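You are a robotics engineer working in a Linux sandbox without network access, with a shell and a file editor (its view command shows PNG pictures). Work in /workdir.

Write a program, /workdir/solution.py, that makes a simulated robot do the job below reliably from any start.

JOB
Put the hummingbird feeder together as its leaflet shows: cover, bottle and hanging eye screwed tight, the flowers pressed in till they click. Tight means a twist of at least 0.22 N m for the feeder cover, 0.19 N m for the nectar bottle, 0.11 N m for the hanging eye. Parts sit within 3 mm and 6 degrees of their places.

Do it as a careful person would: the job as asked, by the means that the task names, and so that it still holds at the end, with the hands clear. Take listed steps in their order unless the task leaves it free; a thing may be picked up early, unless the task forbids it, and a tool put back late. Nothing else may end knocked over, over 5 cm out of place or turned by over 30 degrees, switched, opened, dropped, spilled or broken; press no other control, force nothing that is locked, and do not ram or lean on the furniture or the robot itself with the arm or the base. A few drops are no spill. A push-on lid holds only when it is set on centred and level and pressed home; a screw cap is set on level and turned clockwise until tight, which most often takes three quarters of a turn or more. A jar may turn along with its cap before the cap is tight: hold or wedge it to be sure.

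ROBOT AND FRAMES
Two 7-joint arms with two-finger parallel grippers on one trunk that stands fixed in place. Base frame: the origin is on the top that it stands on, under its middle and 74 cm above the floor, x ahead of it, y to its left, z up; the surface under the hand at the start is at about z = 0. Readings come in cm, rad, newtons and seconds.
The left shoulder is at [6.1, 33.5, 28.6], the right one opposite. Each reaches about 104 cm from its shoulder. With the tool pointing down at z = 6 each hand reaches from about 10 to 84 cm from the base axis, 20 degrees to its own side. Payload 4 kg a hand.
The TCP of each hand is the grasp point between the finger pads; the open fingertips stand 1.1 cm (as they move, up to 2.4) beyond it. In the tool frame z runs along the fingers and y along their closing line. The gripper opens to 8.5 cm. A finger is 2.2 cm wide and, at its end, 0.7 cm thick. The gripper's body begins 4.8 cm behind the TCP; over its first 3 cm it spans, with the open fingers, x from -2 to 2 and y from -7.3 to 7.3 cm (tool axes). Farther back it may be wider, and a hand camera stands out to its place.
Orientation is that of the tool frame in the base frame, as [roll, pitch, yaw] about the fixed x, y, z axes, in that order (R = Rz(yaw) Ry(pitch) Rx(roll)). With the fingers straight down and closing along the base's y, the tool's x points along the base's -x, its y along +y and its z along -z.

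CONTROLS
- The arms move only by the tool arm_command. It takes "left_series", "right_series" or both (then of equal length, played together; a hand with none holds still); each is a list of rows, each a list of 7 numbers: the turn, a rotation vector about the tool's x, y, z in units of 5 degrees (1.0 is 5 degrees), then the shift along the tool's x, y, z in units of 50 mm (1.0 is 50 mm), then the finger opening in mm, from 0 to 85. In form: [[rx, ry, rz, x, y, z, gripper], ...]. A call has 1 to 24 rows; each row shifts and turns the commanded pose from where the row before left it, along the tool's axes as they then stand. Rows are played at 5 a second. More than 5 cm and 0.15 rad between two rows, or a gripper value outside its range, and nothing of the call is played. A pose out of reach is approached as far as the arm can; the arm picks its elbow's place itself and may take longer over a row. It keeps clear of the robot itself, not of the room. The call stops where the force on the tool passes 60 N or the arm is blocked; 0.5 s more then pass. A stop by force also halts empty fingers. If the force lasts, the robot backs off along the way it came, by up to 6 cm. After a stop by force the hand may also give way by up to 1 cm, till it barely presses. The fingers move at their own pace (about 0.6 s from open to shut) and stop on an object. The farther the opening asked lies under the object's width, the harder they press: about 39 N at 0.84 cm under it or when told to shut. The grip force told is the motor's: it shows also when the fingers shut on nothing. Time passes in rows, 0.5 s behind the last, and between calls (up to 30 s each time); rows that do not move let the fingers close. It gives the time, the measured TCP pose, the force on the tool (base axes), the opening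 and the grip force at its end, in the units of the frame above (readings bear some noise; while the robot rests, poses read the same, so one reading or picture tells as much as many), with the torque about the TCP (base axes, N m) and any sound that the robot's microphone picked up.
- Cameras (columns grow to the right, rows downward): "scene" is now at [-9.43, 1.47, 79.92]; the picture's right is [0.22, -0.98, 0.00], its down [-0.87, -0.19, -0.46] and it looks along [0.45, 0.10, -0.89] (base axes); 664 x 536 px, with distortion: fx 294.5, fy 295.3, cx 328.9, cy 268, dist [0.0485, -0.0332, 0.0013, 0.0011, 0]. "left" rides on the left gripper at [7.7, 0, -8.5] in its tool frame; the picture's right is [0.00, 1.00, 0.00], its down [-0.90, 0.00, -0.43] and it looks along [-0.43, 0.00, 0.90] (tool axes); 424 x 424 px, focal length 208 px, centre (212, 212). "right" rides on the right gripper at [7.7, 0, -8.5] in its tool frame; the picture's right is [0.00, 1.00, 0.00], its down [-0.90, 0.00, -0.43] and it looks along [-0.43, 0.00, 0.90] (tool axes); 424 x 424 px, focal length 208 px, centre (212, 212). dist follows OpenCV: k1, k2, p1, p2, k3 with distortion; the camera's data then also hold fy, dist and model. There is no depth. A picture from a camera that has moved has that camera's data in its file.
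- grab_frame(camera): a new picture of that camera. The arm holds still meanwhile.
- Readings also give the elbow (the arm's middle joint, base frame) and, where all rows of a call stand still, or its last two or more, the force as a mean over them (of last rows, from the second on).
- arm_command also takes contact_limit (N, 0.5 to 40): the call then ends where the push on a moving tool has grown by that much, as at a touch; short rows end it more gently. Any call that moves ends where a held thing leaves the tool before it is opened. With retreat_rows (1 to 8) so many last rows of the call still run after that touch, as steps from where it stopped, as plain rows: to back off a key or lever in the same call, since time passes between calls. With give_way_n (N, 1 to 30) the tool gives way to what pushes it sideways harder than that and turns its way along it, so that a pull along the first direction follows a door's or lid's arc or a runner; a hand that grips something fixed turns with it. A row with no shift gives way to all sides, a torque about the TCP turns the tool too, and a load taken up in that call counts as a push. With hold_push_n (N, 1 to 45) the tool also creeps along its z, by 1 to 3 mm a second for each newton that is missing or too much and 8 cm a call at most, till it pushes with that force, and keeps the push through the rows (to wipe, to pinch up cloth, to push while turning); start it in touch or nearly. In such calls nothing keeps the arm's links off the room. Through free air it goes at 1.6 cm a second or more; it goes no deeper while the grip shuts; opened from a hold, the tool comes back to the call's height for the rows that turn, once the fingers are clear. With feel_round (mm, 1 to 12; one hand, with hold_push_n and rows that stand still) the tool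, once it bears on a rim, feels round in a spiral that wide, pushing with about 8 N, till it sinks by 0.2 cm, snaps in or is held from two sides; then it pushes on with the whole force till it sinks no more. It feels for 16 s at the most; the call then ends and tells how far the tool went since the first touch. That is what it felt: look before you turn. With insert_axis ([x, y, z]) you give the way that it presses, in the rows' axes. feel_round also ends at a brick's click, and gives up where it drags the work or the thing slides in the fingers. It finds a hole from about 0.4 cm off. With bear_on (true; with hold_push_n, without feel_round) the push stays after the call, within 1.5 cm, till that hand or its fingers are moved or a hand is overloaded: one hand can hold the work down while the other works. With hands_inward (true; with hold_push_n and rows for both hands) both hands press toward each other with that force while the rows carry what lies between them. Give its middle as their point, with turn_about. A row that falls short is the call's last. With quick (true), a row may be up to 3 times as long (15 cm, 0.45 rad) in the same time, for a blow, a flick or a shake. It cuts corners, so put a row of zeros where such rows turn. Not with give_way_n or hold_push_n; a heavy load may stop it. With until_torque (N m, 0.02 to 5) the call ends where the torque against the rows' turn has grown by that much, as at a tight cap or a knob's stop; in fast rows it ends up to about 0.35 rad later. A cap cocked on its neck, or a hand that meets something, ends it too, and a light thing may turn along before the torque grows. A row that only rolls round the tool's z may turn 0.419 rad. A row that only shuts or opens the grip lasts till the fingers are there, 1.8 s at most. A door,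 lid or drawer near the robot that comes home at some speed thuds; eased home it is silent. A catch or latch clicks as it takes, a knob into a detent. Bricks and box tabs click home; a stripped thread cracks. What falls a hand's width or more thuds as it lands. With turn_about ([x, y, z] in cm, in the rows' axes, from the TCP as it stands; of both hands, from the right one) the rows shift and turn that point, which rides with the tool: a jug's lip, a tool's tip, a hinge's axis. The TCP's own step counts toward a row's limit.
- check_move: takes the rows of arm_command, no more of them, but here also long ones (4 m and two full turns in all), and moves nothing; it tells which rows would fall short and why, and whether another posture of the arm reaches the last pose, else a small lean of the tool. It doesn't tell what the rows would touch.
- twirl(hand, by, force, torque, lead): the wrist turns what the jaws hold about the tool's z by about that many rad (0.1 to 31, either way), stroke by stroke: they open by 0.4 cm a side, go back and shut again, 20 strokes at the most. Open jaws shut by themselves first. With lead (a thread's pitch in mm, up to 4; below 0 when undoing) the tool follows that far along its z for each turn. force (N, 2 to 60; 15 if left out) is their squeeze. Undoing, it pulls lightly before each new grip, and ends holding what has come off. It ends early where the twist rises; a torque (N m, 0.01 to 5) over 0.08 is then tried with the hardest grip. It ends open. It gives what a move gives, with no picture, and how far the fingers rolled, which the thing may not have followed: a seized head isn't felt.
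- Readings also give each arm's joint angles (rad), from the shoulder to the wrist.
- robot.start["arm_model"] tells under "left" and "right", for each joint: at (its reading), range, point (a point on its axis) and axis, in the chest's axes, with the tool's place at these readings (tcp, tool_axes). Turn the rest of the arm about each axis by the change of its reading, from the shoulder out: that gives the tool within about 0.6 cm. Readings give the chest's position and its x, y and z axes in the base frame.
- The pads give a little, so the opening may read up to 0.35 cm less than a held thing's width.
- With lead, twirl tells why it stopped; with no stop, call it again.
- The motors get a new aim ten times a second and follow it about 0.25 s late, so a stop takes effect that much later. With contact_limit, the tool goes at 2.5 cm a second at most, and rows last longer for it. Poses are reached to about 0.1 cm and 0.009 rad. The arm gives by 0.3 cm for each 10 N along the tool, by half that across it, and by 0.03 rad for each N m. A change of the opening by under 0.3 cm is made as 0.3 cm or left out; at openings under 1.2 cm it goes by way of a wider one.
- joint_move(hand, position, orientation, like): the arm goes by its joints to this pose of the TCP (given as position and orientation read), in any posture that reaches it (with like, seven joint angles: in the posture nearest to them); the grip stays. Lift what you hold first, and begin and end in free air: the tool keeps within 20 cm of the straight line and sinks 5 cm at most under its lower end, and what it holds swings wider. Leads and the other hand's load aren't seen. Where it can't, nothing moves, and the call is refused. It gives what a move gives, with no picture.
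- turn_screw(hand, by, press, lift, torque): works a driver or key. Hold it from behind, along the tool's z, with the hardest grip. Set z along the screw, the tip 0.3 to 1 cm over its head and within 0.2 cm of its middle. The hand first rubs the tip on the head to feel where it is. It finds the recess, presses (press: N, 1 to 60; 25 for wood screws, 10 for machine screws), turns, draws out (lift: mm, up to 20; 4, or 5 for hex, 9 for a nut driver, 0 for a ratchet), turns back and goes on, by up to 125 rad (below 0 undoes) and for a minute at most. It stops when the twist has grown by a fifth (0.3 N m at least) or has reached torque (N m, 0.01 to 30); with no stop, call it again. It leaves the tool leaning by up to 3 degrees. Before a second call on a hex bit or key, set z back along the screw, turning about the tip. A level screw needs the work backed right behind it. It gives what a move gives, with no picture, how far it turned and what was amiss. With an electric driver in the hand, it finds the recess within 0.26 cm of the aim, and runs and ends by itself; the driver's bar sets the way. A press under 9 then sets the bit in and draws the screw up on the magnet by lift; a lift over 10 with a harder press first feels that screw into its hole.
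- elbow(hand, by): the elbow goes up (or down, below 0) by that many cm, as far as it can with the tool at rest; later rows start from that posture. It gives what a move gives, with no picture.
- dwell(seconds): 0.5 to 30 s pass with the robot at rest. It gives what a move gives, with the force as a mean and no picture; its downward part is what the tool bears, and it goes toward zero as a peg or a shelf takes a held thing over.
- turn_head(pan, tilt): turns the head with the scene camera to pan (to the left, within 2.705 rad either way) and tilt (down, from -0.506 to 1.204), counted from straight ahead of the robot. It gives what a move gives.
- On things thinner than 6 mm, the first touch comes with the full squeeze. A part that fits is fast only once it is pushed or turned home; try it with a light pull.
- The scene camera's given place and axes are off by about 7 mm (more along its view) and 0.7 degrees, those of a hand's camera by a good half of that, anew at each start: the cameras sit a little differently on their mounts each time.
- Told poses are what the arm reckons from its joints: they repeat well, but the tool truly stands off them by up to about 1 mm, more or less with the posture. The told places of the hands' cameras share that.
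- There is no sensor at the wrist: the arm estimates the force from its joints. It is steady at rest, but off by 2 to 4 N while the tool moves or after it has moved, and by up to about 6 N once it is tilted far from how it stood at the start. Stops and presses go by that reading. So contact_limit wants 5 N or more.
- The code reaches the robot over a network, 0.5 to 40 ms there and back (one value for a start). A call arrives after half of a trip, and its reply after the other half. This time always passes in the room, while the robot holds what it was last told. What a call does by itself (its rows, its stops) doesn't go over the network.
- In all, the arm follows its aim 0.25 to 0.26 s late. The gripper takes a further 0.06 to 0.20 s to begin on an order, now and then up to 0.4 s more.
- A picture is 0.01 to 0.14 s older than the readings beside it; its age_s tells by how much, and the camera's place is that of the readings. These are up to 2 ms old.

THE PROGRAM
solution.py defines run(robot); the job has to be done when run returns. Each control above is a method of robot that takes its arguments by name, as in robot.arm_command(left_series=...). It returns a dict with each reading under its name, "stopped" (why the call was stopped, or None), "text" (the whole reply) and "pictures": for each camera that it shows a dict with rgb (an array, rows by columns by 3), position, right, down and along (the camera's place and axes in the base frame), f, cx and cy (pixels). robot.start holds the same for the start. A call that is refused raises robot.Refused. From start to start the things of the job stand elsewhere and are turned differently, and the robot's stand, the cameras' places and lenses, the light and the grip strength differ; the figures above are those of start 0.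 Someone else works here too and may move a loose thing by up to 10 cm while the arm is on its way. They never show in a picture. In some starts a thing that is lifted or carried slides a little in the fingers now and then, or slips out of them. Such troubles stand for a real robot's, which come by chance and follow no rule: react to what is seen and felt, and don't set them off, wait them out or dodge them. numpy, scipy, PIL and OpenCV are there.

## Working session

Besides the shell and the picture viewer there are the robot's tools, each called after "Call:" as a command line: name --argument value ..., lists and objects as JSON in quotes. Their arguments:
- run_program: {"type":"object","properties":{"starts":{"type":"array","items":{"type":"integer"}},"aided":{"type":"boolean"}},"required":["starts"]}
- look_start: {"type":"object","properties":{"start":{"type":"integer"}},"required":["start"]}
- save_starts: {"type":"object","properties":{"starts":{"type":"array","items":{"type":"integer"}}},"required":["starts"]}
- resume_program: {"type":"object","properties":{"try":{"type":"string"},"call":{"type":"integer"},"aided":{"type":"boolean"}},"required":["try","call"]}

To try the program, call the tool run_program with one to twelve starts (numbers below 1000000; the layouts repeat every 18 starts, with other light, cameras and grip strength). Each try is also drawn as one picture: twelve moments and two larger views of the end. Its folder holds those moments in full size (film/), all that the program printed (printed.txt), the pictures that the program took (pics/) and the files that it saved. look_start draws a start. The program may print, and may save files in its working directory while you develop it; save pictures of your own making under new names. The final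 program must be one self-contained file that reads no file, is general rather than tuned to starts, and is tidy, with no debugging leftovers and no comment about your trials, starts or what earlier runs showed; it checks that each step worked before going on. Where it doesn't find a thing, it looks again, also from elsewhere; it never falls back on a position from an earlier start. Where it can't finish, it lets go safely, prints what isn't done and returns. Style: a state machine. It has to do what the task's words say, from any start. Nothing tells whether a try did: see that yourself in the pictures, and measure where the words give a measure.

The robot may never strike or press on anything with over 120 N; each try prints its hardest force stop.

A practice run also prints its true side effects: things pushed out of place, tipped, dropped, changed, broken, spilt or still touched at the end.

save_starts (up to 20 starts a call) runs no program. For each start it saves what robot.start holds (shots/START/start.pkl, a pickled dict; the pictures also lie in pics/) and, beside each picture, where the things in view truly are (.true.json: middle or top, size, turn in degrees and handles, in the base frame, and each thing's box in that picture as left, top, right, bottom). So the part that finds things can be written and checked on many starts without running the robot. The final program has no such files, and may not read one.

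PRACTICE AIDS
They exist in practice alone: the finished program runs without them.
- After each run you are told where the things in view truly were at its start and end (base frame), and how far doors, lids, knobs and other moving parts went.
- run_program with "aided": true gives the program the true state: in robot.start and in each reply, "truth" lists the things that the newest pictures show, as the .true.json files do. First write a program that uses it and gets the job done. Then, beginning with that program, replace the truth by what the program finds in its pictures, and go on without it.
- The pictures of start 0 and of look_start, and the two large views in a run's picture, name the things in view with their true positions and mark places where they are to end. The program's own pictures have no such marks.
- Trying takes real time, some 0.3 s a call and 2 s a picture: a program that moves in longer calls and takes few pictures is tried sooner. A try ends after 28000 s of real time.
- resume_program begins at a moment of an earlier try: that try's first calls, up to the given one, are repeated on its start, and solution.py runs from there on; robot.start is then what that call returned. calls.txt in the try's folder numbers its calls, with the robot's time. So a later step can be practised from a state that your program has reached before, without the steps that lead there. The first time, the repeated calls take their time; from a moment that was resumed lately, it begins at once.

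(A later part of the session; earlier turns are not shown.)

```bash
cd /workdir && cat src/f_hands.py
```

```text
# ---------------------------------------------------------------- taking, putting, pressing and screwing

CARRY_HEIGHT = 5.0
LOOK_OFFSETS = vec(-3.5, 0, -7), vec(0, 0, -7), vec(2, 0, -5.5), vec(0, 0, -4.5)
CLOSE_LOOK = vec(0, 0, -2.8)
TIGHT_TORQUE = 0.45
FIRST_STROKE = 1.4


@dataclass
class Plan:
    """Which arm takes a part in which grip, and the seats to which that grip suits."""
    cost: float
    arm: Arm
    part: Part
    grasp: Grasp
    roll: float
    seats: list = ()

    @property
    def tool(self):
        return self.part.pose @ self.grasp.tool(self.roll)


@dataclass
class Hold:
    """A part in a hand, with its pose in the tool's frame."""
    arm: Arm
    part: Part
    grasp: Grasp
    pose: Pose
    view: View = None

    @property
    def thing(self):
        return self.part.kind.shape, self.arm.pose @ self.pose


def load_of(kind, held):
    return np.c_[held.place(kind.rims), np.zeros(len(kind.rims))]


def backed(pose, offset):
    return pose @ Pose(offset, np.eye(3))


def cheapest(costs, count=None):
    """Where the costs are finite, from the least on."""
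    return [k for k in np.argsort(costs)[:count] if np.isfinite(costs[k])]


def search_pattern(step, toward, count=30):
    """Offsets round a guess, nearest first, reaching farther along the line of sight than across it."""
    grid = np.array([(i + j % 2 / 2, j * 0.87) for i in range(-6, 7) for j in range(-3, 4)]) * step
    grid = grid[np.argsort(np.hypot(grid[:, 0], 1.7 * grid[:, 1]))][:count]
    return np.outer(grid[:, 0], heading(toward)) + np.outer(grid[:, 1], heading(toward + np.pi / 2))


class Hands:
    """The two arms. One works at a time while the other is parked."""

    def __init__(self, robot, scene):
        self.link, self.scene = Link(robot), scene
        self.arms = [Arm(self.link, side, scene.blocks) for side in ('left', 'right')]
        self.arms[0].other, self.arms[1].other = self.arms[::-1]
        self.hold = None
        self.failures = []

    # ---- looking

    def view_from(self, arm, poses, costs=0):
        """A picture from the cheapest of the poses that the arm gets to."""
        arm.other.park()
        arm.opening = 8.5
        costs = costs + arm.rate(poses, self.scene.blocks(), 8.5)
        for k in cheapest(costs, 4):
            with suppress(NoWay):
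                arm.travel(poses[k])
                return [arm.look()]
        return []

    def view_of(self, arm, point, distance, azimuth, tilts=(0, 0.3)):
        """A picture of the point from about this side, with the tool at the first of the two tilts if it can be."""
        turned = np.abs(wrap(ALL_ROUND - azimuth))
        poses = [backed(Pose(point, tool_axes(side, tilt)), vec(-1, 0, -distance))
                 for tilt, side in product(tilts, ALL_ROUND)]
        return self.view_from(arm, poses, 2 * np.r_[turned, turned + 1])

    def views_round(self, point, tilts=(0, 0.3)):
        """Pictures of the point from two sides, by the working hand as far as it gets there."""
        views = []
        for arm in sorted(self.arms, key=lambda arm: arm.is_parked):
            first = bearing(arm.pose.R[:, 0])
            for turn in (0, 2.2)[len(views):]:
                views += self.view_of(arm, point, 11, first + turn, tilts)
        return views

    def views_of_feeder(self, kind=None):
        """Pictures of the feeder, or of one of the parts on it."""
        scene = self.scene
        top = scene.on_feeder(kind).middle if kind else scene.feeder.pose.place(UP * max(scene.feeder.kind.length, 9))
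        return self.views_round(top, (-0.45, -0.3) if BOTTLE in scene.mounted else (0, 0.3))

    # ---- planning

    @contextmanager
    def trying(self, arm, tool):
        """Notes the tool's pose if what is done there fails, so that other poses are preferred from then on."""
        try:
            yield
        except Setback:
            self.failures.append((arm, tool))
            raise

    def distrust(self, arm, tools):
        return np.array([sum(other is arm and np.linalg.norm(tool.p - failed.p) < 2.5
                             and np.trace(tool.R @ failed.R.T) > 2.9 for other, failed in self.failures)
                         for tool in tools])

    def ways_down(self, arm, kind, grasp, held, seats, blocks, margin=0.1):
        """Costs, seats and azimuths at which the arm can put a part down and leave it, the cheapest first."""
        ways = [(seat, azimuth) for seat in seats for azimuth in seat.azimuths]
        if not ways:
            return []
        tools = [seat.tool(held, azimuth) for seat, azimuth in ways]
        costs = arm.rate(tools, blocks, grasp.release, margin=margin) + self.distrust(arm, tools)
        costs += [seat.toll(tool @ held) for (seat, _), tool in zip(ways, tools)]
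        free = np.flatnonzero(np.isfinite(costs))
        if len(free):
            hovers = [tools[k].moved(UP * (ways[k][0].mouth.entry + 2.2)) for k in free]
            costs[free] += arm.rate(hovers, blocks, grasp.width, load_of(kind, held), margin)
            retreats = [backed(tools[k], LOOK_OFFSETS[3]) for k in free]
            costs[free] += 0.3 * arm.rate(retreats, blocks, grasp.release, margin=margin)
        return [(costs[k], *ways[k]) for k in cheapest(costs)]

    def ways_to_grip(self, arm, part, grasp, blocks):
        """Plans to reach the part with this grasp, the cheapest first."""
        tools = [part.pose @ grasp.tool(roll) for roll in grasp.rolls]
        costs = arm.rate(tools, blocks, grasp.opening, margin=grasp.margin) + self.distrust(arm, tools)
        if np.isfinite(costs).any():
            for poses in ([backed(tool, LOOK_OFFSETS[3]) for tool in tools], [tool.moved(4 * UP) for tool in tools]):
                costs += 0.3 * arm.rate(poses, blocks, grasp.opening, margin=grasp.margin)
        costs += [4 * abs(tool.R[2, 1]) + 0.04 * np.linalg.norm(rotvec(tool.R @ arm.pose.R.T)) for tool in tools]
        costs += grasp.cost + 0.25 * arm.is_parked
        return [Plan(costs[k], arm, part, grasp, grasp.rolls[k]) for k in cheapest(costs, 3)]

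    def plans(self, part, seats, cramped=False):
        """Plans to take the part to one of the seats, the cheapest first."""
        plans, blocks = [], self.scene.blocks(part)
        for grasp in sorted(part.kind.grasps, key=lambda grasp: grasp.cost):
            if not seats or (plans and grasp.cost > plans[0].cost):
                break
            grasp = grasp.cramped if cramped else grasp
            for arm in self.arms:
                grips = self.ways_to_grip(arm, part, grasp, blocks)
                downs = grips and self.ways_down(arm, part.kind, grasp, grasp.tool(0).inverse(), seats, blocks)
                plans += [replace(plan, cost=plan.cost + downs[0][0], seats=seats) for plan in grips if downs]
            plans.sort(key=lambda plan: plan.cost)
        return plans

    def beds(self, part, seats):
        """Seats in which the part lies on its side, with what it costs to take it from there to one of `seats`."""
        kind, beds, blocks = part.kind, self.scene.beds(part), self.scene.blocks(part)
        poses = [bed.pose(angle) for bed in beds for angle in ALL_ROUND]
        tolls = np.full(len(poses), 9.0)
        for arm, grasp in product(self.arms, kind.grasps) if beds else ():
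            for cost, _, _ in self.ways_down(arm, kind, grasp, grasp.tool(0).inverse(), seats, blocks)[:1]:
                for roll in [roll for roll in grasp.rolls if abs(np.cos(roll)) < 0.01]:
                    tools = [pose @ grasp.tool(roll) for pose in poses]
                    tolls = np.minimum(tolls, cost + grasp.cost + arm.rate(tools, blocks, grasp.opening))
        tolls = tolls.reshape(len(beds), len(ALL_ROUND))
        tolls = np.mean([np.roll(tolls, k, 1) for k in range(-2, 3)], 0)
        return [replace(bed, tolls=row - tolls.min()) for bed, row in zip(beds, tolls)]

    # ---- taking

    def approach(self, plans, then=()):
        """Brings a hand over the part by the first plan that has a free way; gives that plan and a picture."""
        for plan in plans[:6]:
            arm, tool = plan.arm, plan.tool
            arm.other.park()
            arm.opening = plan.grasp.opening
            lookouts = [backed(tool, offset) for offset in LOOK_OFFSETS]
            costs = arm.rate(lookouts, self.scene.blocks(), arm.opening, margin=plan.grasp.margin)
            costs += 0.4 * np.arange(len(lookouts))
            with suppress(NoWay):
                if np.isfinite(costs).any():
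                    arm.travel(lookouts[costs.argmin()], [backed(tool, CLOSE_LOOK), tool, *map(tool.moved, then)])
                    if arm.can_play([tool, *map(tool.moved, then)]):
                        return plan, arm.look()
            self.failures.append((arm, tool))
        raise Setback('no arm gets to the part')

    def close_on(self, plan, tool):
        """Lowers the open fingers round the part and shuts them."""
        arm = plan.arm
        arm.settle(backed(tool, CLOSE_LOOK), 0.08)
        if not arm.touch(tool, 8, 0.4):
            arm.settle(tool)
        elif np.linalg.norm(arm.pose.p - tool.p) > 0.35:
            self.failures += [(either, tool.turned(tool.axis * turn)) for either in self.arms for turn in (0, np.pi)]
            raise Setback(f'the fingers met something at the {plan.part.kind.name}')
        arm.set_opening(0)
        if abs(arm.gap - plan.grasp.width + 0.05) > 0.4:
            missed = f'the fingers shut to {arm.gap} cm at the {plan.part.kind.name}'
            arm.set_opening(plan.grasp.opening)
            raise Setback(missed)

    def take(self, plans, views=()):
        """Picks the part up. Gives the plan that was used, or None if the part turns out to lie otherwise."""
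        plan, view = self.approach(plans, [4 * UP])
        arm, part, views = plan.arm, plan.part, [*views, view]
        with self.trying(arm, plan.tool):
            for closer in (True, False):
                tool = plan.tool
                if self.scene.relocate(part, views) > 1.0:
                    return None
                plan.roll = plan.grasp.nearest_roll(part.pose, tool)
                if closer:
                    arm.go(backed(plan.tool, CLOSE_LOOK))
                    views.append(arm.look())
            blocks, margin = self.scene.blocks(part), plan.grasp.margin - 0.2
            if (np.isinf(arm.rate([plan.tool], blocks, arm.opening - 0.4, margin=margin))
                    or not arm.can_play([plan.tool, plan.tool.moved(4 * UP)])):
                self.failures.append((arm, plan.tool))
                return None
            self.close_on(plan, plan.tool)
            self.scene.loose.remove(part)
            self.hold = Hold(arm, part, plan.grasp, plan.grasp.tool(plan.roll).inverse())
            arm.load, arm.load_width = load_of(part.kind, self.hold.pose), plan.grasp.width
            arm.shift(UP * max(CARRY_HEIGHT - part.pose.place(part.kind.rims)[:, 2].min(), 3), 1.5)
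        self.look_at_held()
        arm.hold_still(1)
        return plan

    def look_at_held(self):
        """Finds how the part sits between the fingers, where it may have slid or tipped round their closing line;
        the more it would have moved, the more clearly that has to show. Gives the rest of the picture."""
        hold = self.hold
        view, kind, grasp = hold.arm.look(), hold.part.kind, hold.grasp
        pinch = Pose(hold.pose.inverse().place([-grasp.aside, 0, finger_tip(grasp.width) - grasp.depth]), np.eye(3))
        shape, prior = shifted(kind.shape, -pinch.p), view.tool @ hold.pose @ pinch
        across, others = view.tool.R[:, 1], self.scene.things(prior.p)
        axes = block_diag(*(np.c_[unit(np.cross(across, along)), across, along]
                            for along in (UP, UP if grasp.spin else prior.axis)))

        hangs_straight = hold.view is not None and grasp.tilt == grasp.outward == 0
        lay_aslant = hold.view is None and prior.lean > 0.2
        tipping = 0.25 / max(kind.length, 2 * kind.radius) if lay_aslant else 0.004 if hangs_straight else 0.015
        droop = 0.06 if grasp.outward else 0.005

        def fitted(spread, reaches=(22, 14, 8, 5, 3, 2)):
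            pose, share = fit(shape, prior, spread, [view], others, axes=axes, reaches=reaches)
            return pose, share, len(view.contour([(shape, pose), *others])[0])

        best, best_share, best_seen = fitted([0.1, 0.03, 0.04, droop, tipping, 0.15], (7, 4, 3, 2))
        for freedom in (tipping,) if hangs_straight or kind is FLOWER else (tipping, 0.2):
            pose, share, seen = fitted([0.15, 0.04, 0.4, droop, freedom, 0.15])
            if share > min(0.6, best_share + 0.24) and (share - 0.4) * seen > (best_share - 0.28) * best_seen + 8:
                best, best_share, best_seen = pose, share, seen
        hold.pose = view.tool.inverse() @ best @ pinch.inverse()
        hold.view, hold.arm.load = view, load_of(kind, hold.pose)
        return view.without(hold.thing)

    # ---- putting

    def carry(self, seats):
        """Takes the held part to just above one of the seats; gives the seat and the tool's pose there."""
        hold, scene = self.hold, self.scene
        arm, facing = hold.arm, bearing(np.cross(UP, hold.arm.pose.R[:, 1]))
        for _ in range(3):
            ways = self.ways_down(arm, hold.part.kind, hold.grasp, hold.pose, seats, scene.blocks(), -0.1)
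            for _, seat, azimuth in sorted(ways, key=lambda way: way[0] + 0.1 * abs(wrap(way[2] - facing)))[:6]:
                tool = seat.tool(hold.pose, azimuth)
                hover = tool.moved(UP * (seat.mouth.entry + 2.2))
                with suppress(NoWay):
                    arm.travel(self.lookout(seat, hover), [hover, tool])
                    if arm.can_play([hover, tool]):
                        break
                self.failures.append((arm, tool))
            else:
                raise Setback(f'no way to put the {hold.part.kind.name} down')
            if seat.carrier.kind is None:
                return seat, tool
            views = [self.look_at_held()]
            if scene.relocate(seat.carrier, views) < 1.5:
                arm.go(seat.tool(hold.pose, azimuth).moved(UP * (seat.mouth.entry + 1.6)))
                if scene.relocate(seat.carrier, views + [self.look_at_held()]) < 0.6:
                    return seat, seat.tool(hold.pose, azimuth)
        raise Setback(f'the {seat.carrier.kind.name} keeps moving')

    def lookout(self, seat, hover):
        """The pose near `hover` from which the held part hides least of the seat's carrier."""
        hold = self.hold
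        if seat.carrier.kind is None:
            return hover
        shifts = [1.5 * UP] + [heading(angle) * way + UP * (1.5 + way / 5)
                               for way, angle in product((4, 8, 13), ALL_ROUND[::3])]
        poses = [hover.moved(shift) for shift in shifts]
        costs = hold.arm.rate(poses, self.scene.blocks(), hold.grasp.width, hold.arm.load)
        for k in np.flatnonzero(np.isfinite(costs)):
            things = [seat.carrier.thing, (hold.part.kind.shape, poses[k] @ hold.pose)]
            _, _, colours = hold.view.carried_to(poses[k]).contour(things)
            costs[k] += 0.06 * np.linalg.norm(shifts[k]) - np.log(3 + np.bincount(colours, minlength=HIDDEN)).sum()
        return poses[costs.argmin()] if np.isfinite(costs).any() else hover

    def lower_into(self, seat, tool):
        """Lowers the held part until it rests in the seat; where it stops on the rim, feels for the way in."""
        arm, mouth, name = self.hold.arm, seat.mouth, self.hold.part.kind.name
        for offset in search_pattern(mouth.play, bearing(self.hold.view.pose.p - self.hold.thing[1].p)):
            arm.settle(tool.moved(offset + UP * (mouth.entry + 0.45)))
            if not arm.touch(tool.moved(offset - 1.55 * UP), step=0.2):
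                raise Setback(f'the {name} found no support')
            height = arm.pose.p[2] - tool.p[2]
            if height < mouth.proud:
                return
            arm.shift(UP * max(mouth.entry + 0.45 - height, 0.3), 0.8)
        raise Setback(f'the {name} does not go into its seat')

    def release(self):
        """Opens the fingers and draws the hand back; gives the part where it was left."""
        hold, self.hold = self.hold, None
        arm, left = hold.arm, Part(hold.part.kind, hold.thing[1])
        arm.load = NO_LOAD
        arm.set_opening(hold.grasp.release)
        arm.go(backed(arm.pose, LOOK_OFFSETS[3]), 1.5)
        return left

    def put_aside(self, seats):
        """Puts the held part down on the way; if that has to be done again, it will be done otherwise."""
        seat, tool = self.carry(seats)
        self.failures.append((self.hold.arm, tool))
        self.lower_into(seat, tool)
        self.scene.loose.append(self.release())

    def let_go(self):
        """Puts the held part down on a free place or, failing that, on what is right beneath it."""
        part, arm = self.hold.part, self.hold.arm
        stands = self.scene.stands(part)
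        for seats in (stands, self.scene.beds(part) or stands):
            with suppress(Setback):
                if self.hold and not arm.has_lost_grip:
                    arm.shift(3 * UP)
                    self.put_aside(seats)
        self.hold, arm.load = None, NO_LOAD
        arm.hold_still(1)
        if arm.opening == 0 and arm.gap > 0.2:
            arm.touch(arm.pose.moved(-arm.pose.p[2] * UP), step=0.5)

    def press_in(self, seat, tool):
        """Presses the held flower into its hole till it clicks."""
        arm, mouth, clicks = self.hold.arm, seat.mouth, self.link.clicks
        for offset in search_pattern(mouth.play, bearing(self.hold.view.pose.p - tool.p), 3):
            arm.settle(tool.moved(offset + UP * (mouth.entry + 0.5)))
            if not arm.touch(tool.moved(offset - 0.5 * UP), step=0.2):
                raise Setback('the flower did not meet the cover')
            if arm.pose.p[2] - tool.p[2] > mouth.proud:
                arm.push(15, feel_round=4)
            if arm.pose.p[2] - tool.p[2] < mouth.proud and self.press_till_click(arm, clicks, (16, 24, 34)):
                return
            arm.shift(UP * (tool.p[2] + mouth.entry + 0.5 - arm.pose.p[2]))
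        raise Setback('the flower does not click into its hole')

    def press_till_click(self, arm, clicks, forces):
        """Pushes ever harder until more clicks than these have been heard; tells whether they have."""
        for force in forces:
            if self.link.clicks == clicks:
                arm.push(force)
        return self.link.clicks > clicks

    def press_home(self, flower):
        """Presses a flower that stands in its hole with the shut fingertips."""
        fingertips, blocks = Grasp(FLOWER.length, 0, 0, 0, 0), self.blocks_but(flower)
        plans = [plan for arm in self.arms for plan in self.ways_to_grip(arm, flower, fingertips, blocks)]
        plan, _ = self.approach(sorted(plans, key=lambda plan: plan.cost))
        arm, clicks = plan.arm, self.link.clicks
        arm.settle(plan.tool.moved(1.8 * UP))
        arm.touch(plan.tool.moved(-0.4 * UP))
        home = self.press_till_click(arm, clicks, (16, 26, 36, 45)) or abs(arm.pose.p[2] - plan.tool.p[2]) < 0.2
        arm.shift(5 * UP)
        if not home:
            raise Setback('the flower does not click in')

    def blocks_but(self, part):
        """The obstacles without those that stand for a part on the feeder."""
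        return [b for b in self.scene.blocks()
                if b[5] < part.pose.p[2] + 1.45 or flat_distance(vec(*b[:2]), part.pose.p) > 0.5]

    # ---- screwing

    def grip_mounted(self, kind, blocks):
        """Grips a part that has been set on the feeder from above, and holds it upright. Gives the arm, which is
        the farther one if it can be, since an arm that is folded up swings its elbow wide as the tool rolls."""
        scene, grasp = self.scene, kind.grasps[0]
        plans = [plan for arm in self.arms for plan in self.ways_to_grip(arm, scene.on_feeder(kind), grasp, blocks)]
        plan, view = self.approach(sorted(plans, key=lambda plan: plan.cost - 0.05 * min(
            flat_distance(plan.arm.chain.points[0], scene.feeder.middle), 40)))
        arm = plan.arm
        if scene.relocate(scene.feeder, [view]) > 1:
            raise Setback('the feeder has been moved')
        arm.straighten()
        arm.go(Pose(backed(plan.tool, CLOSE_LOOK).p, arm.pose.R))
        views = [view, arm.look()]
        scene.relocate(scene.feeder, views)
        part = scene.find_mounted(kind, views)
        if not part:
            raise Setback(f'the {kind.name} is not on the feeder')
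        tool = part.pose @ grasp.tool(grasp.nearest_roll(part.pose, arm.pose))
        with self.trying(arm, tool):
            self.close_on(plan, tool)
        arm.go(Pose(vec(*scene.feeder.pose.p[:2], tool.p[2]), tool_axes(bearing(tool.R[:, 0]))))
        return arm

    def regrip(self, arm, kind, blocks):
        """Opens the fingers, rolls the hand back and grips again; where there is no room for that, it comes anew.
        A round part is gripped twice, crosswise, to centre it. Gives the arm that holds the part then."""
        grasp = kind.grasps[0]
        place = vec(*arm.pose.p[:2], max(arm.pose.p[2], (self.scene.on_feeder(kind).pose @ grasp.tool(0)).p[2]))
        arm.set_opening(grasp.opening)
        back = -arm.roll_room(-TURN - 0.3, blocks)
        back = back if grasp.is_round else np.pi * (back // np.pi)
        if back < 1:
            self.leave_mounted(arm, kind)
            return self.grip_mounted(kind, blocks)
        if grasp.is_round and back > 2.3:
            arm.roll_to(np.pi / 2 - back, place)
            arm.set_opening(0)
            arm.set_opening(grasp.opening)
            back = np.pi / 2
        arm.roll_to(-back, place)
        arm.set_opening(0)
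        if abs(arm.gap - grasp.width) > 0.3:
            raise Setback(f'the fingers missed the {kind.name}')
        return arm

    def leave_mounted(self, arm, kind):
        grasp = kind.grasps[0]
        arm.set_opening(grasp.opening)
        arm.shift(UP * (kind.length - grasp.height + grasp.depth + 2))

    def screw(self, kind):
        """Turns the part clockwise, stroke by stroke, until the twist stops the hand twice running. The push holds
        the basin by friction, and limits the twist to what makes the basin slip."""
        scene, needed = self.scene, JOINTS[kind].turns
        blocks = self.blocks_but(scene.on_feeder(kind))
        arm, most, stalls = self.grip_mounted(kind, blocks), max(scene.mounted[kind], needed) + 1.5, 0
        longest = FIRST_STROKE if kind.grasps[0].is_round else TURN
        while stalls < 2 or scene.mounted[kind] < 0.7 * needed:
            if stalls > 3 or scene.mounted[kind] > most:
                raise Setback(f'the {kind.name} ' + ('jams' if stalls else 'does not get tight'))
            for regrips in range(5):
                stroke = arm.roll_room(max(longest, 0) + 0.3, blocks) - 0.3
                if stroke > 0.85:
                    break
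                if regrips:
                    self.failures += [(arm, arm.pose.turned(UP * turn)) for turn in ALL_ROUND[::2]]
                arm, longest = self.regrip(arm, kind, blocks), TURN
            else:
                raise Setback(f'no room to turn the {kind.name}')
            before = bearing(arm.pose.R[:, 0])
            push = np.interp(scene.mounted[kind] + stroke / TURN - needed, (-0.5, 0, 1), (8, 11, 17))
            reply = arm.play([arm.pose] * 2 + arm.roll_path(stroke), hold_push_n=push, until_torque=TIGHT_TORQUE)
            gained = (before - bearing(arm.pose.R[:, 0]) + 0.1) % TURN - 0.1 if reply['stopped'] else stroke
            stalls = (stalls + 1 if gained < 0.9 else 1) if reply['stopped'] else 0
            scene.mount(kind, scene.mounted[kind] + gained / TURN)
            longest -= gained
            arm.ease_off()
        self.leave_mounted(arm, kind)
```

```bash
cd /workdir && cat src/g_job.py; cat dev.py; ./tr.sh 041 137 700 730 260
```

```text
# ---------------------------------------------------------------- the job

SWEEPS = (2, 0, 29), (9, 0.6, 23), (-6, -0.6, 23)


class State(Enum):
    SURVEY = 'look the table over'
    RING = 'put the perch ring over the basin'
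    COVER = 'set the cover on'
    TIGHTEN_COVER = 'screw the cover tight'
    FLOWERS = 'press the flowers in'
    BOTTLE = 'set the bottle in'
    TIGHTEN_BOTTLE = 'screw the bottle tight'
    MOAT = 'put the ant moat over the stud'
    EYE = 'set the hanging eye on'
    TIGHTEN_EYE = 'screw the hanging eye tight'
    CHECK = 'check the feeder'
    RECOVER = 'recover'
    FINISH = 'clear the hands'


class Job:
    """The state machine. Each handler does its step and gives the next state, or raises a Setback."""
    MOST_SETBACKS = 7

    def __init__(self, robot):
        self.scene = Scene()
        self.hands = Hands(robot, self.scene)
        self.setbacks = Counter()
        self.sweeps = cycle(SWEEPS)
        self.handlers = {
            State.SURVEY: self.survey,
            State.RING: self.put_ring,
            State.COVER: lambda: self.put_on(COVER),
            State.TIGHTEN_COVER: lambda: self.tighten(COVER),
            State.FLOWERS: self.put_flower,
            State.BOTTLE: lambda: self.put_on(BOTTLE),
            State.TIGHTEN_BOTTLE: lambda: self.tighten(BOTTLE),
            State.MOAT: lambda: self.put_on(MOAT),
            State.EYE: lambda: self.put_on(EYE),
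            State.TIGHTEN_EYE: lambda: self.tighten(EYE),
            State.CHECK: self.check,
            State.RECOVER: self.recover}

    def steps_left(self):
        """The leaflet's steps that are not done yet, in their order."""
        mounted, tight = self.scene.mounted, self.scene.tight
        steps = [(State.RING, RING in mounted), (State.COVER, COVER in mounted), (State.TIGHTEN_COVER, COVER in tight),
                 (State.FLOWERS, sum(self.scene.flowers.values()) == 5), (State.BOTTLE, BOTTLE in mounted),
                 (State.TIGHTEN_BOTTLE, BOTTLE in tight), (State.MOAT, MOAT in mounted), (State.EYE, EYE in mounted),
                 (State.TIGHTEN_EYE, EYE in tight)]
        return [state for state, done in steps if not done]

    def next_step(self):
        return (self.steps_left() + [State.CHECK])[0]

    def run(self):
        state = State.SURVEY
        while state is not State.FINISH:
            print(f'step: {state.value}')
            try:
                state = self.handlers[state]()
            except Setback as setback:
                print(f'setback: {setback}')
                stage = state, sum(self.scene.flowers.values())
                self.setbacks[stage] += 1
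                state = State.RECOVER if self.setbacks[stage] < self.MOST_SETBACKS else State.FINISH
        self.finish()

    # ---- looking the table over

    def survey(self):
        """Looks the table over, from more and more places while a part is missing."""
        scene, views = self.scene, self.sweep()
        if scene.feeder is None:
            self.find_basin(views)
            for arm in sorted(self.hands.arms, key=lambda arm: arm.is_parked):
                views += self.calibrate(arm, [view for view in views if view.camera is arm.camera])
            scene.table, scene.loose = Table(views), []
        else:
            scene.find_feeder(views)
            close = self.hands.views_of_feeder()
            scene.read_feeder(close)
            views += close
        for _ in SWEEPS[1:]:
            if scene.take_stock(views):
                return self.next_step()
            views = self.sweep()
        scene.take_stock(views)
        return self.next_step()

    def sweep(self):
        """Pictures of the whole table from both hands, each time from other places."""
        aside, swivel, height = next(self.sweeps)
        views = []
        for arm in sorted(self.hands.arms, key=lambda arm: (arm.is_parked, arm.side == 'left')):
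            first, second = (42, 16) if arm.side == 'left' else (-2, -26)
            for x, y, tilt in ((39, first, 0), (31, first, 0.4), (31, second, 0.4), (39, second, 0)):
                poses = [Pose(vec(x, y + aside, height + 4 * k), tool_axes(np.pi + swivel, tilt)) for k in range(4)]
                views += self.hands.view_from(arm, poses, np.arange(4))
        return views

    def find_basin(self, views):
        """Of the two wide red discs, the basin is the one that shows no holes."""
        table, discs = Table(views), []
        for found in search(replace(BASIN, least_score=0.28), views, table, [], table.area, 3):
            covers = search(COVER, clearest(views, found, 1), table, [], around(found.middle, 9), 1)
            discs.append((found.score - max([cover.score for cover in covers], default=0), found))
        if not discs:
            raise Setback('the basin is not in sight')
        self.scene.table, self.scene.feeder = table, max(discs, key=lambda disc: disc[0])[1]
        self.scene.feeder.kind, self.scene.feeder.score = self.scene.feeder_kind(), 0
        self.scene.loose = [Part(Kind('unknown', BASIN_SHAPE, RED, [(17, 3)], []), self.scene.table.holder.pose)]

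    def calibrate(self, arm, views):
        """Finds how the hand's camera sits on its mount, from pictures of the basin taken from three sides."""
        basin, close = self.scene.feeder, []
        for azimuth, distance in ((np.pi + 1.5, 11), (np.pi, 15), (np.pi - 1.5, 11)):
            close += self.hands.view_of(arm, basin.middle, distance, azimuth)
        flat = Pose(vec(*basin.pose.p[:2], BOARD_TOP), np.eye(3))
        pose, share = fit(BASIN_SHAPE, flat, [3, 3, 0.01, 0.002, 0.002, 0.002], views + close,
                          reaches=(20, 14, 8, 5, 3, 2, 2), mount_spread=[0.5] * 3 + [0.01] * 3)
        if len(close) < 2 or share < 0.6:
            self.scene.feeder, arm.camera.mount = None, Camera().mount
            raise Setback(f'the pictures of the {arm.side} camera do not agree')
        basin.pose, arm.camera.calibrated = pose, True
        return close

    # ---- the leaflet's steps

    def pick_up(self, parts, seats=()):
        """Takes one of the parts, in a grip that suits one of the seats or else a place where it can stand or lie.
        Gives the plan, or None if it has only been found that the part lies otherwise than was thought."""
        scene, hands = self.scene, self.hands

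        def beds(part):
            return hands.beds(part, [*seats, *scene.stands(part)])

        def goals(part):
            return seats if scene.shows_well(part) else ()

        for cramped in (False, True):
            views = hands.views_round(parts[0].middle) if cramped else []
            scene.relocate(parts[0], views)
            for places, part in product((goals, scene.stands, beds), parts):
                plans = hands.plans(part, places(part), cramped)
                if plans:
                    return hands.take(plans, views)
        raise Setback(f'no arm gets to the {parts[0].kind.name}')

    def fetch(self, kind, seats):
        """Takes a part of this kind in a grip that suits one of the seats; where it lies so that no grip does,
        it is first stood up or laid down elsewhere."""
        for _ in range(7):
            parts = sorted((part for part in self.scene.loose if part.kind is kind), key=lambda part: part.middle[0])
            if not parts:
                raise Setback(f'no {kind.name} is in sight')
            plan = self.pick_up(parts, seats)
            if plan and plan.seats is seats:
                return
            if plan:
                self.hands.put_aside(plan.seats)
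        raise Setback(f'the {kind.name} does not come into a useful grip')

    def put_ring(self):
        """Clears what lies where the ring is to go, then puts the ring over the basin."""
        for _ in range(7):
            parts = self.scene.in_way_of_ring()
            if not parts:
                return self.put_on(RING)
            plan = self.pick_up(parts)
            if plan:
                self.hands.put_aside(plan.seats)
        raise Setback('the place for the perch ring does not get clear')

    def put_on(self, kind):
        """Sets a part into its place on the feeder."""
        scene, hands = self.scene, self.hands
        seats = [scene.seat(kind)]
        self.fetch(kind, seats)
        hands.lower_into(*hands.carry(seats))
        scene.mount(kind)
        hands.release()
        if not JOINTS[kind].turns:
            self.verify(kind)
        return self.next_step()

    def verify(self, kind):
        """Makes sure that the part sits as low on the feeder as it should."""
        scene, views = self.scene, self.hands.views_of_feeder(kind)
        scene.relocate(scene.feeder, views)
        part = scene.find_mounted(kind, views)
        if not part or scene.stands_over(part, JOINTS[kind].home):
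            raise Setback(f'the {kind.name} does not sit in its place')

    def tighten(self, kind):
        self.hands.screw(kind)
        self.verify(kind)
        self.scene.tight.add(kind)
        return self.next_step()

    def put_flower(self):
        """Puts one more flower in, after pressing home any that has dropped into its hole."""
        scene, hands = self.scene, self.hands
        for hole, pressed in scene.flowers.items():
            if not pressed:
                hands.press_home(scene.on_feeder(FLOWER, hole))
                scene.plant(hole, True)
                return self.next_step()
        seats = [scene.seat(FLOWER, hole) for hole in range(5) if hole not in scene.flowers]
        self.fetch(FLOWER, seats)
        seat, tool = hands.carry(seats)
        hands.press_in(seat, tool)
        scene.plant(seat.hole, True)
        hands.release()
        return self.next_step()

    def check(self):
        self.scene.read_feeder(self.hands.views_of_feeder())
        if self.steps_left():
            raise Setback('the feeder is not complete')
        return State.FINISH

    # ---- when something went wrong, and at the end

    def recover(self):
        self.free_hands()
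        return State.SURVEY

    def free_hands(self):
        """Puts down what is still held, opens the fingers and lifts the working hand clear."""
        hands = self.hands
        if hands.hold:
            hands.let_go()
        for arm in hands.arms:
            if not arm.is_parked:
                arm.set_opening(min(arm.gap + 1.2, 8.5))
                arm.play(line(arm.pose, backed(arm.pose, LOOK_OFFSETS[3]), 1.5))

    def finish(self):
        """Parks both arms and tells what is not done."""
        try:
            self.free_hands()
            for arm in self.hands.arms:
                arm.park()
        except Setback as setback:
            print(f'setback: {setback}')
        left = ', '.join(state.value for state in self.steps_left())
        print(f'not done: {left}' if left else 'the feeder is put together')


def run(robot):
    Job(robot).run()


# ======== dev hooks
import pickle, time, traceback, builtins, functools
np.set_printoptions(precision=2,suppress=True,linewidth=200)
G=dict(n=0,calls=0,truth=None,job=None)
def log(*a):
    j=G['job']; s=' '.join([f"[{G['calls']} {j.hands.arms[0].link.last['t']:.0f}s]" if j else '']+[('%.2f'%x if isinstance(x,float) else str(x)) for x in a])
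    open('log.txt','a').write(s+'\n')
    if any(w in s for w in ('setback','not done','put together','Traceback')): builtins.print(s[:400])
print=log
def hook(cls,name):
    def deco(f):
        raw=cls.__dict__[name] if cls else None
        orig=getattr(cls,name) if cls else globals()[name]
        w=lambda *a,**k:f(orig,*a,**k)
        if cls: setattr(cls,name,staticmethod(w) if isinstance(raw,staticmethod) else w)
        else: globals()[name]=w
    return deco
def true(kind,near):
    ts=[t for t in G['truth'] or [] if kind.name.split()[-1] in t['name'].split()[-1] or (kind.name=='feeder' and 'basin' in t['name'])]
    return min(ts,key=lambda t:np.linalg.norm(vec(*t['centre'])-near)) if ts else None
def err(kind,pose):
    if kind is None: return ''
    mid=pose.place(UP*(1.7 if kind.name=='feeder' else kind.length/2)); t=true(kind,mid)
    return f"{kind.name.split()[-1]} {mid} lean {np.degrees(pose.lean):.0f}"+(f" ERR {mid-t['centre']} t{t['tilt']}" if t else '')
@hook(Link,'call')
def _(o,self,control,**k):
    r=o(self,control,**k); G['calls']+=1
    if r.get('truth'): G['truth']=r['truth']
    G['reply']=r
    if 'left_position' in r:
        h=k.get('hand') or ('left' if 'left_series' in k else 'right'); rows=np.array(k.get(h+'_series',[[0]*7]))
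        open('trace.txt','a').write(f"{G['calls']} {r['t']:.1f} {control[:5]} {h[0]} n{len(rows)} sum {rows[:,:6].sum(0)*5} g{rows[-1,6]:.0f} {({a:b for a,b in k.items() if 'series' not in a and control=='arm_command'})} p{vec(*r[h+'_position'])} o{vec(*r[h+'_orientation'])} F{vec(*r[h+'_ft_force'])} T{vec(*r[h+'_wrist_torque'])} gap {r[h+'_finger_gap']} {r['stopped'] or ''} Q{vec(*r[h+'_joint angles'])}\n")
    for x in r['text'].split('\n'):
        if 'heard' in x or 'reach' in x or 'limit of' in x: log('   !',x[:160])
    if r['stopped'] and 'contact_limit' not in k and 'until_torque' not in k: log('   ! stopped',r['stopped'][:200])
    return r
@hook(Arm,'look')
def _(o,self):
    v=o(self); p=G['reply']['pictures'][self.side]; v.n=G['calls']
    ok,png=cv2.imencode('.png',p['rgb'])
    pickle.dump(dict({k:x for k,x in p.items() if k!='rgb'},png=png,truth=G['truth'],tool=(v.tool.p,v.tool.R),gap=self.gap,side=self.side,mount=(self.camera.mount.p,self.camera.mount.R),cast=self.camera.cast),open('v%04d.pkl'%G['calls'],'wb'))
    return v
@hook(Arm,'travel')
def _(o,self,goal,then=(),*a):
    t0=time.process_time()
    try: return o(self,goal,then,*a)
    except NoWay as e:
        log('   noway',self.side,self.pose.p,'->',goal.p,e,'cpu',time.process_time()-t0)
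        pickle.dump(dict(side=self.side,last={k:x for k,x in self.link.last.items() if k!='pictures'},goal=(goal.p,goal.R),then=[(x.p,x.R) for x in then],blocks=self.obstacles(),load=self.load,opening=self.opening),open('noway%04d.pkl'%G['calls'],'wb')); raise
@hook(Scene,'relocate')
def _(o,self,part,views):
    m=o(self,part,views); log('  seen',err(part.kind,part.pose),'moved',m,'score',float(part.score)); return m
@hook(None,'measure')
def _(o,*a,**k):
    p=o(*a,**k); G['score']=float(p.score); return p
@hook(Scene,'take_stock')
def _(o,self,views):
    r=o(self,views); T=[t for v in views for t in pickle.load(open('v%04d.pkl'%v.n,'rb'))['truth'] or []]; G['truth']=T
    for p in self.loose: log('  stock',err(p.kind,p.pose),float(p.score))
    return r
@hook(Hands,'approach')
def _(o,self,plans,then=()):
    p,v=o(self,plans,then); log('  plan',p.arm.side,p.part.kind.name,'tilt',float(p.grasp.tilt),'h',p.grasp.height,'cost',float(p.cost),'tool z',p.tool.axis,'to',*{(s.carrier.kind.name if s.carrier.kind else 'spot') for s in p.seats}); return p,v
@hook(Hands,'close_on')
def _(o,self,plan,tool):
    o(self,plan,tool); log('  gap',plan.arm.gap)
@hook(Hands,'look_at_held')
def _(o,self,*a):
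    b=self.hold.pose; v=o(self,*a); h=self.hold; t=true(h.part.kind,(v.tool@h.pose).place(UP*h.part.kind.length/2)); log('  held',err(h.part.kind,v.tool@h.pose),'ch',h.pose.p-b.p,'%.1fd'%np.degrees(np.linalg.norm(h.pose.axis-b.axis)),'TRUE' if t else '',v.tool.inverse().place(t['centre']) if t else ''); return v
@hook(Hands,'lower_into')
def _(o,self,seat,tool):
    G['touch']=[]; arm=self.hold.arm
    try: o(self,seat,tool)
    finally: log('  lowered',[round(float(z-tool.p[2]),2) for z in G['touch']],'at',arm.pose.p-tool.p,'tool z',tool.axis)
@hook(Hands,'press_in')
def _(o,self,seat,tool):
    G['touch']=[]; arm=self.hold.arm
    try: return o(self,seat,tool)
    finally: log('  pressed',[round(float(z-tool.p[2]),2) for z in G['touch']],'at',arm.pose.p-tool.p,'tool z',tool.axis)
@hook(Arm,'touch')
def _(o,self,*a,**k):
    r=o(self,*a,**k); G.setdefault('touch',[]).append(self.pose.p[2]); return r
@hook(Arm,'play')
def _(o,self,path,**k):
    b=self.pose; r=o(self,path,**k)
    if 'hold_push_n' in k: log('   push',k['hold_push_n'],'feel' if 'feel_round' in k else '','rows',len(path),'d',self.pose.p-b.p,'F',self.reading('ft_force'),'Tz',float(self.reading('wrist_torque')[2]),(r['stopped'] or '')[:30])
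    return r
@hook(Hands,'screw')
def _(o,self,kind):
    o(self,kind); log('  turned',float(self.scene.mounted[kind]))
@hook(Scene,'find_mounted')
def _(o,self,kind,views):
    p=o(self,kind,views); log('  on feeder',err(kind,G['fit'][0]),'share',G['fit'][1]); return p
@hook(None,'fit')
def _(o,*a,**k):
    G['fit']=r=o(*a,**k); return r
@hook(Scene,'read_feeder')
def _(o,self,views):
    o(self,views); log('  read',[k.name for k in self.mounted],self.flowers)
@hook(Arm,'can_play')
def _(o,self,path):
    r=o(self,path)
    if not r: log('   cannot play',self.side,path[-1].p,path[-1].axis)
    return r
@hook(Arm,'roll_room')
def _(o,self,angle,blocks):
    r=o(self,angle,blocks)
    if abs(r)<min(abs(angle),3.1)-.1 and abs(r)<1.5:
        Q=self.chain.follow(self.joints,self.roll_path(angle)); k=int(round(r/angle*len(Q))); log('   room',float(r),'of',float(angle),'q',self.joints,'slack',self.chain.slack(Q)[max(k-1,0):k+1],'free',self.gaps(Q,blocks)[:,k],'other',self.other.joints)
    return r
KINDS={k.name:k for k in (RING,COVER,FLOWER,BOTTLE,MOAT,EYE)}
@hook(Job,'next_step')
def _(o,self):
    s=self.scene; P=lambda p:(p.p,p.R)
    pickle.dump(dict(calls=G['calls'],board=P(s.table.board),table={k:v for k,v in s.table.__dict__.items() if k in('surroundings','blocks','area')},leaflet=P(s.table.leaflet),feeder=P(s.feeder.pose),mounted={k.name:h for k,h in s.mounted.items()},flowers=s.flowers,tight=[k.name for k in s.tight],
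        loose=[(p.kind.name,P(p.pose),p.score) for p in s.loose],arms=[(P(a.camera.mount),a.camera.cast,a.opening) for a in self.hands.arms]),open('state%04d.pkl'%G['calls'],'wb'))
    return o(self)
def restore(job,d):
    s=job.scene; t=s.table=Table.__new__(Table); t.__dict__.update(d['table']); t.board=Pose(*d['board']); t.leaflet=Pose(*d['leaflet']); t.deck=None
    t.holder=Part(HOLDER,t.board.moved(vec(11.5,-30,0))); t.sleeves=[Part(SLEEVE,t.board.moved(vec(-7.05,12.5+5*k,0))) for k in range(5)]
    s.mounted={KINDS[k]:h for k,h in d['mounted'].items()}; s.flowers=d['flowers']; s.tight={KINDS[k] for k in d['tight']}; s.feeder=Part(BASIN,Pose(*d['feeder'])); s.feeder.kind=s.feeder_kind()
    s.loose=[Part(KINDS[n],Pose(*p),sc) for n,p,sc in d['loose']]
    for a,(m,c,op) in zip(job.hands.arms,d['arms']): a.camera.mount=Pose(*m); a.camera.cast=c; a.camera.calibrated=True; a.opening=op
    G['calls']=d['calls']
def run(robot):
    if 'left_position' not in robot.start or 'arm_model' not in robot.start: robot.start=dict(RESUME['start'],**dict(robot.dwell(seconds=.5)))
    job=G['job']=Job(robot)
    if RESUME:
        restore(job,RESUME); first=job.handlers[State.SURVEY]
        def once(): job.handlers[State.SURVEY]=first; return job.next_step()
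        if not RESUME['survey']: job.handlers[State.SURVEY]=once
    job.MOST_SETBACKS=MOST
    try: job.run()
    except Exception: log(traceback.format_exc()[-900:])
    log('cpu',time.process_time())
700 1076.5 arm_c r n1 sum [-0.01 0.11 0. 1.24 -0.02 0.04] g0 {} p[27.12 7.07 22.79] o[ 2.08 1.57 -2.1 ] F[0.7 0.9 0.9] T[-0.3 -0.11 0.24] gap 1.6 Q[ 0.33 0.93 -0.02 2.05 -1.39 1.58 -0.17]
701 1077.3 arm_c r n1 sum [ 0.1 0.11 0. -0.02 -0.02 0.04] g0 {} p[27.1 7.18 22.78] o[ 1.98 1.57 -2.2 ] F[0.8 1. 1. ] T[-0.2 -0.19 0.27] gap 1.6 Q[ 0.33 0.93 -0.03 2.05 -1.39 1.58 -0.17]
702 1078.0 arm_c r n1 sum [ 0.03 0.06 -0.03 -0.02 0.01 -0.04] g0 {} p[27.1 7.17 22.78] o[-1.21 1.57 0.89] F[0.8 1. 0.9] T[-0.2 -0.2 0.27] gap 1.6 Q[ 0.33 0.93 -0.03 2.05 -1.39 1.58 -0.17]
703 1078.7 arm_c r n1 sum [ 0.05 0.05 -0.01 -0.02 0.01 -0.03] g0 {} p[27.12 7.11 22.86] o[-3.01 1.56 -0.92] F[-0.2 1.5 0.7] T[-0.34 -0.09 -0.12] gap 1.6 Q[ 0.33 0.92 -0.02 2.05 -1.39 1.57 -0.17]
704 1079.6 arm_c r n1 sum [-0.01 -0.28 0.04 0.02 0. 0.01] g0 {} p[27.12 7.12 22.85] o[ 2.19 1.57 -2. ] F[0. 1. 0.9] T[-0.37 -0.07 0.02] gap 1.6 Q[ 0.33 0.93 -0.03 2.05 -1.39 1.58 -0.17]
705 1081.9 arm_c r n14 sum [-0.01 0.11 0. 2.69 0.01 0. ] g0 {'contact_limit': 6.0} p[27.25 7.09 21.64] o[ 1.38 1.57 -2.81] F[2.3 1.3 2.2] T[-0.43 -0.1 0.29] gap 1.6 stopped in row 9 (right hand): the force on the tool changed by as much as was asked; the comma
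706 1082.8 arm_c r n1 sum [0. 0. 0. 0. 0. 0.] g28 {} p[27.14 7.1 21.66] o[ 1.41 1.57 -2.78] F[1.9 1. 1.8] T[-0.46 -0.02 0.31] gap 2.76 Q[ 0.33 0.96 -0.03 2.04 -1.39 1.57 -0.15]
707 1084.0 arm_c r n3 sum [ 0. 0. 0. 0. 0. -4.5] g28 {} p[29.4 3.19 21.65] o[-1.31 1.57 0.79] F[1.2 1.4 1.5] T[-0.48 -0.05 0.21] gap 2.76 Q[ 0.24 0.96 0.01 2.01 -1.29 1.63 -0.16]
709 1088.7 arm_c r n19 sum [ 3.82 90.42 3.67 -21.21 0.47 0.15] g42 {} p[24.61 12.07 32.72] o[-3.14 -0.01 -1.15] F[-1.2 -0.3 0.5] T[ 0.07 -0.12 0.04] gap 4.16 Q[ 1.3 0.43 0.2 1.24 -0.07 1.48 -2.27]
712 1090.1 arm_c r n3 sum [ 0. 0. 0. 3.6 -0.05 4.21] g42 {} p[26.23 8.68 28.6 ] o[-3.14 -0.01 -1.15] F[0.1 0. 1.7] T[-0.13 0.03 0.11] gap 4.16 Q[ 1.26 0.39 0.2 1.44 -0.07 1.32 -2.21]
714 1093.8 arm_c r n13 sum [-0.11 0.53 89.42 -0.13 0.06 0.23] g42 {} p[26.17 8.98 28.27] o[-3.12 -0.01 -2.71] F[ 0. -0.1 -0.2] T[-0.1 -0.03 -0.02] gap 4.16 Q[ 1.89 0.87 1.66 1.45 -0.86 1.72 -3.06]
715 1094.6 arm_c r n1 sum [-0.29 0.04 0.16 0.02 -0.15 -0.1 ] g42 {} p[26.21 8.74 28.43] o[-3.13 -0. -2.72] F[ 0.2 0. -0.5] T[-0.14 0.28 -0.11] gap 4.16 Q[ 1.89 0.87 1.67 1.46 -0.86 1.72 -3.06]
716 1095.5 arm_c r n1 sum [ 0.24 0.1 -0.25 -0.03 0.06 0.04] g42 {} p[26.23 8.81 28.34] o[-3.12 -0.01 -2.71] F[-0.1 -0.8 0. ] T[0.07 0.07 0.06] gap 4.16 Q[ 1.89 0.87 1.66 1.45 -0.86 1.72 -3.06]
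717 1097.0 arm_c r n7 sum [-0.17 -0.08 0.1 0.01 0.04 2.77] g42 {'contact_limit': 8} p[26.23 8.82 26.64] o[-3.12 -0.01 -2.71] F[ 0.1 -0.4 1.5] T[-0.12 0. 0.26] gap 4.16 Q[ 1.89 0.87 1.62 1.49 -0.85 1.67 -3.06]
718 1097.7 arm_c r n1 sum [-0.17 -0.08 0.1 0.02 0. 1.07] g42 {} p[26.24 8.82 26.65] o[-3.12 -0.01 -2.71] F[ 0.1 -0.3 1.5] T[-0.12 0. 0.25] gap 4.16 Q[ 1.89 0.87 1.62 1.49 -0.85 1.67 -3.06]
719 1098.5 arm_c r n1 sum [-0.17 -0.08 0.1 0.03 0.01 1.08] g42 {} p[26.24 8.82 26.66] o[-3.12 -0.01 -2.71] F[ 0.1 -0.4 1.5] T[-0.12 0.01 0.26] gap 4.16 Q[ 1.89 0.87 1.62 1.49 -0.85 1.67 -3.06]
720 1099.2 arm_c r n1 sum [-0.17 -0.08 0.1 0.03 0.01 1.09] g42 {} p[26.24 8.81 26.66] o[-3.12 -0.01 -2.71] F[ 0. -0.4 1.5] T[-0.12 -0.02 0.26] gap 4.16 Q[ 1.89 0.87 1.62 1.49 -0.85 1.67 -3.06]
721 1099.9 arm_c r n1 sum [-0.17 -0.08 0.1 0.02 0.02 1.09] g42 {} p[26.24 8.81 26.65] o[-3.12 -0.01 -2.71] F[ 0.1 -0.3 1.5] T[-0.12 0. 0.26] gap 4.16 Q[ 1.89 0.87 1.62 1.49 -0.85 1.67 -3.06]
722 1100.7 arm_c r n1 sum [-0.12 -0.05 0.07 0.02 0.01 0.76] g42 {} p[26.24 8.81 26.66] o[-3.12 -0.01 -2.71] F[ 0. -0.3 1.5] T[-0.12 -0.01 0.25] gap 4.16 Q[ 1.89 0.87 1.62 1.49 -0.85 1.67 -3.06]
723 1101.4 arm_c r n1 sum [-0.12 -0.05 0.07 0.02 0.01 0.77] g42 {} p[26.24 8.82 26.66] o[-3.12 -0.01 -2.71] F[ 0. -0.3 1.5] T[-0.12 -0.01 0.26] gap 4.16 Q[ 1.89 0.87 1.62 1.49 -0.85 1.67 -3.06]
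724 1102.1 arm_c r n1 sum [-0.09 -0.04 0.05 0.01 0. 0.54] g42 {} p[26.24 8.81 26.66] o[-3.12 -0.01 -2.71] F[ 0.1 -0.3 1.5] T[-0.13 0. 0.27] gap 4.16 Q[ 1.89 0.87 1.62 1.49 -0.85 1.67 -3.06]
725 1102.9 arm_c r n1 sum [-0.09 -0.04 0.05 0.01 0.01 0.54] g42 {} p[26.24 8.81 26.66] o[-3.12 -0.01 -2.71] F[ 0. -0.4 1.5] T[-0.12 -0.01 0.26] gap 4.16 Q[ 1.89 0.87 1.62 1.49 -0.85 1.67 -3.06]
726 1103.6 arm_c r n1 sum [-0.09 -0.04 0.05 0.01 0.01 0.54] g42 {} p[26.24 8.82 26.66] o[-3.12 -0.01 -2.71] F[ 0. -0.3 1.5] T[-0.13 -0.01 0.27] gap 4.16 Q[ 1.89 0.87 1.62 1.49 -0.85 1.67 -3.06]
727 1104.5 arm_c r n1 sum [0. 0. 0. 0. 0. 0.] g54 {} p[26.24 8.82 26.66] o[-3.12 -0.01 -2.71] F[ 0. -0.3 1.4] T[-0.13 -0.01 0.26] gap 5.36 Q[ 1.89 0.87 1.62 1.49 -0.85 1.67 -3.06]
728 1105.9 arm_c r n4 sum [ 0. 0. 0. 0. 0. -4.5] g54 {} p[26.23 8.89 31.13] o[-3.12 -0.01 -2.71] F[-1.5 -0.6 0.3] T[-0.1 -0.14 -0.12] gap 5.36 Q[ 1.87 0.87 1.72 1.38 -0.87 1.81 -3.06]
730 1108.7 arm_c r n1 sum [0. 0. 0. 0. 0. 0.] g85 {} p[26.22 8.9 31.11] o[-3.12 -0.01 -2.71] F[-1.5 -0.6 0.4] T[-0.09 -0.13 -0.13] gap 8.52 Q[ 1.87 0.87 1.72 1.38 -0.87 1.81 -3.06]
```

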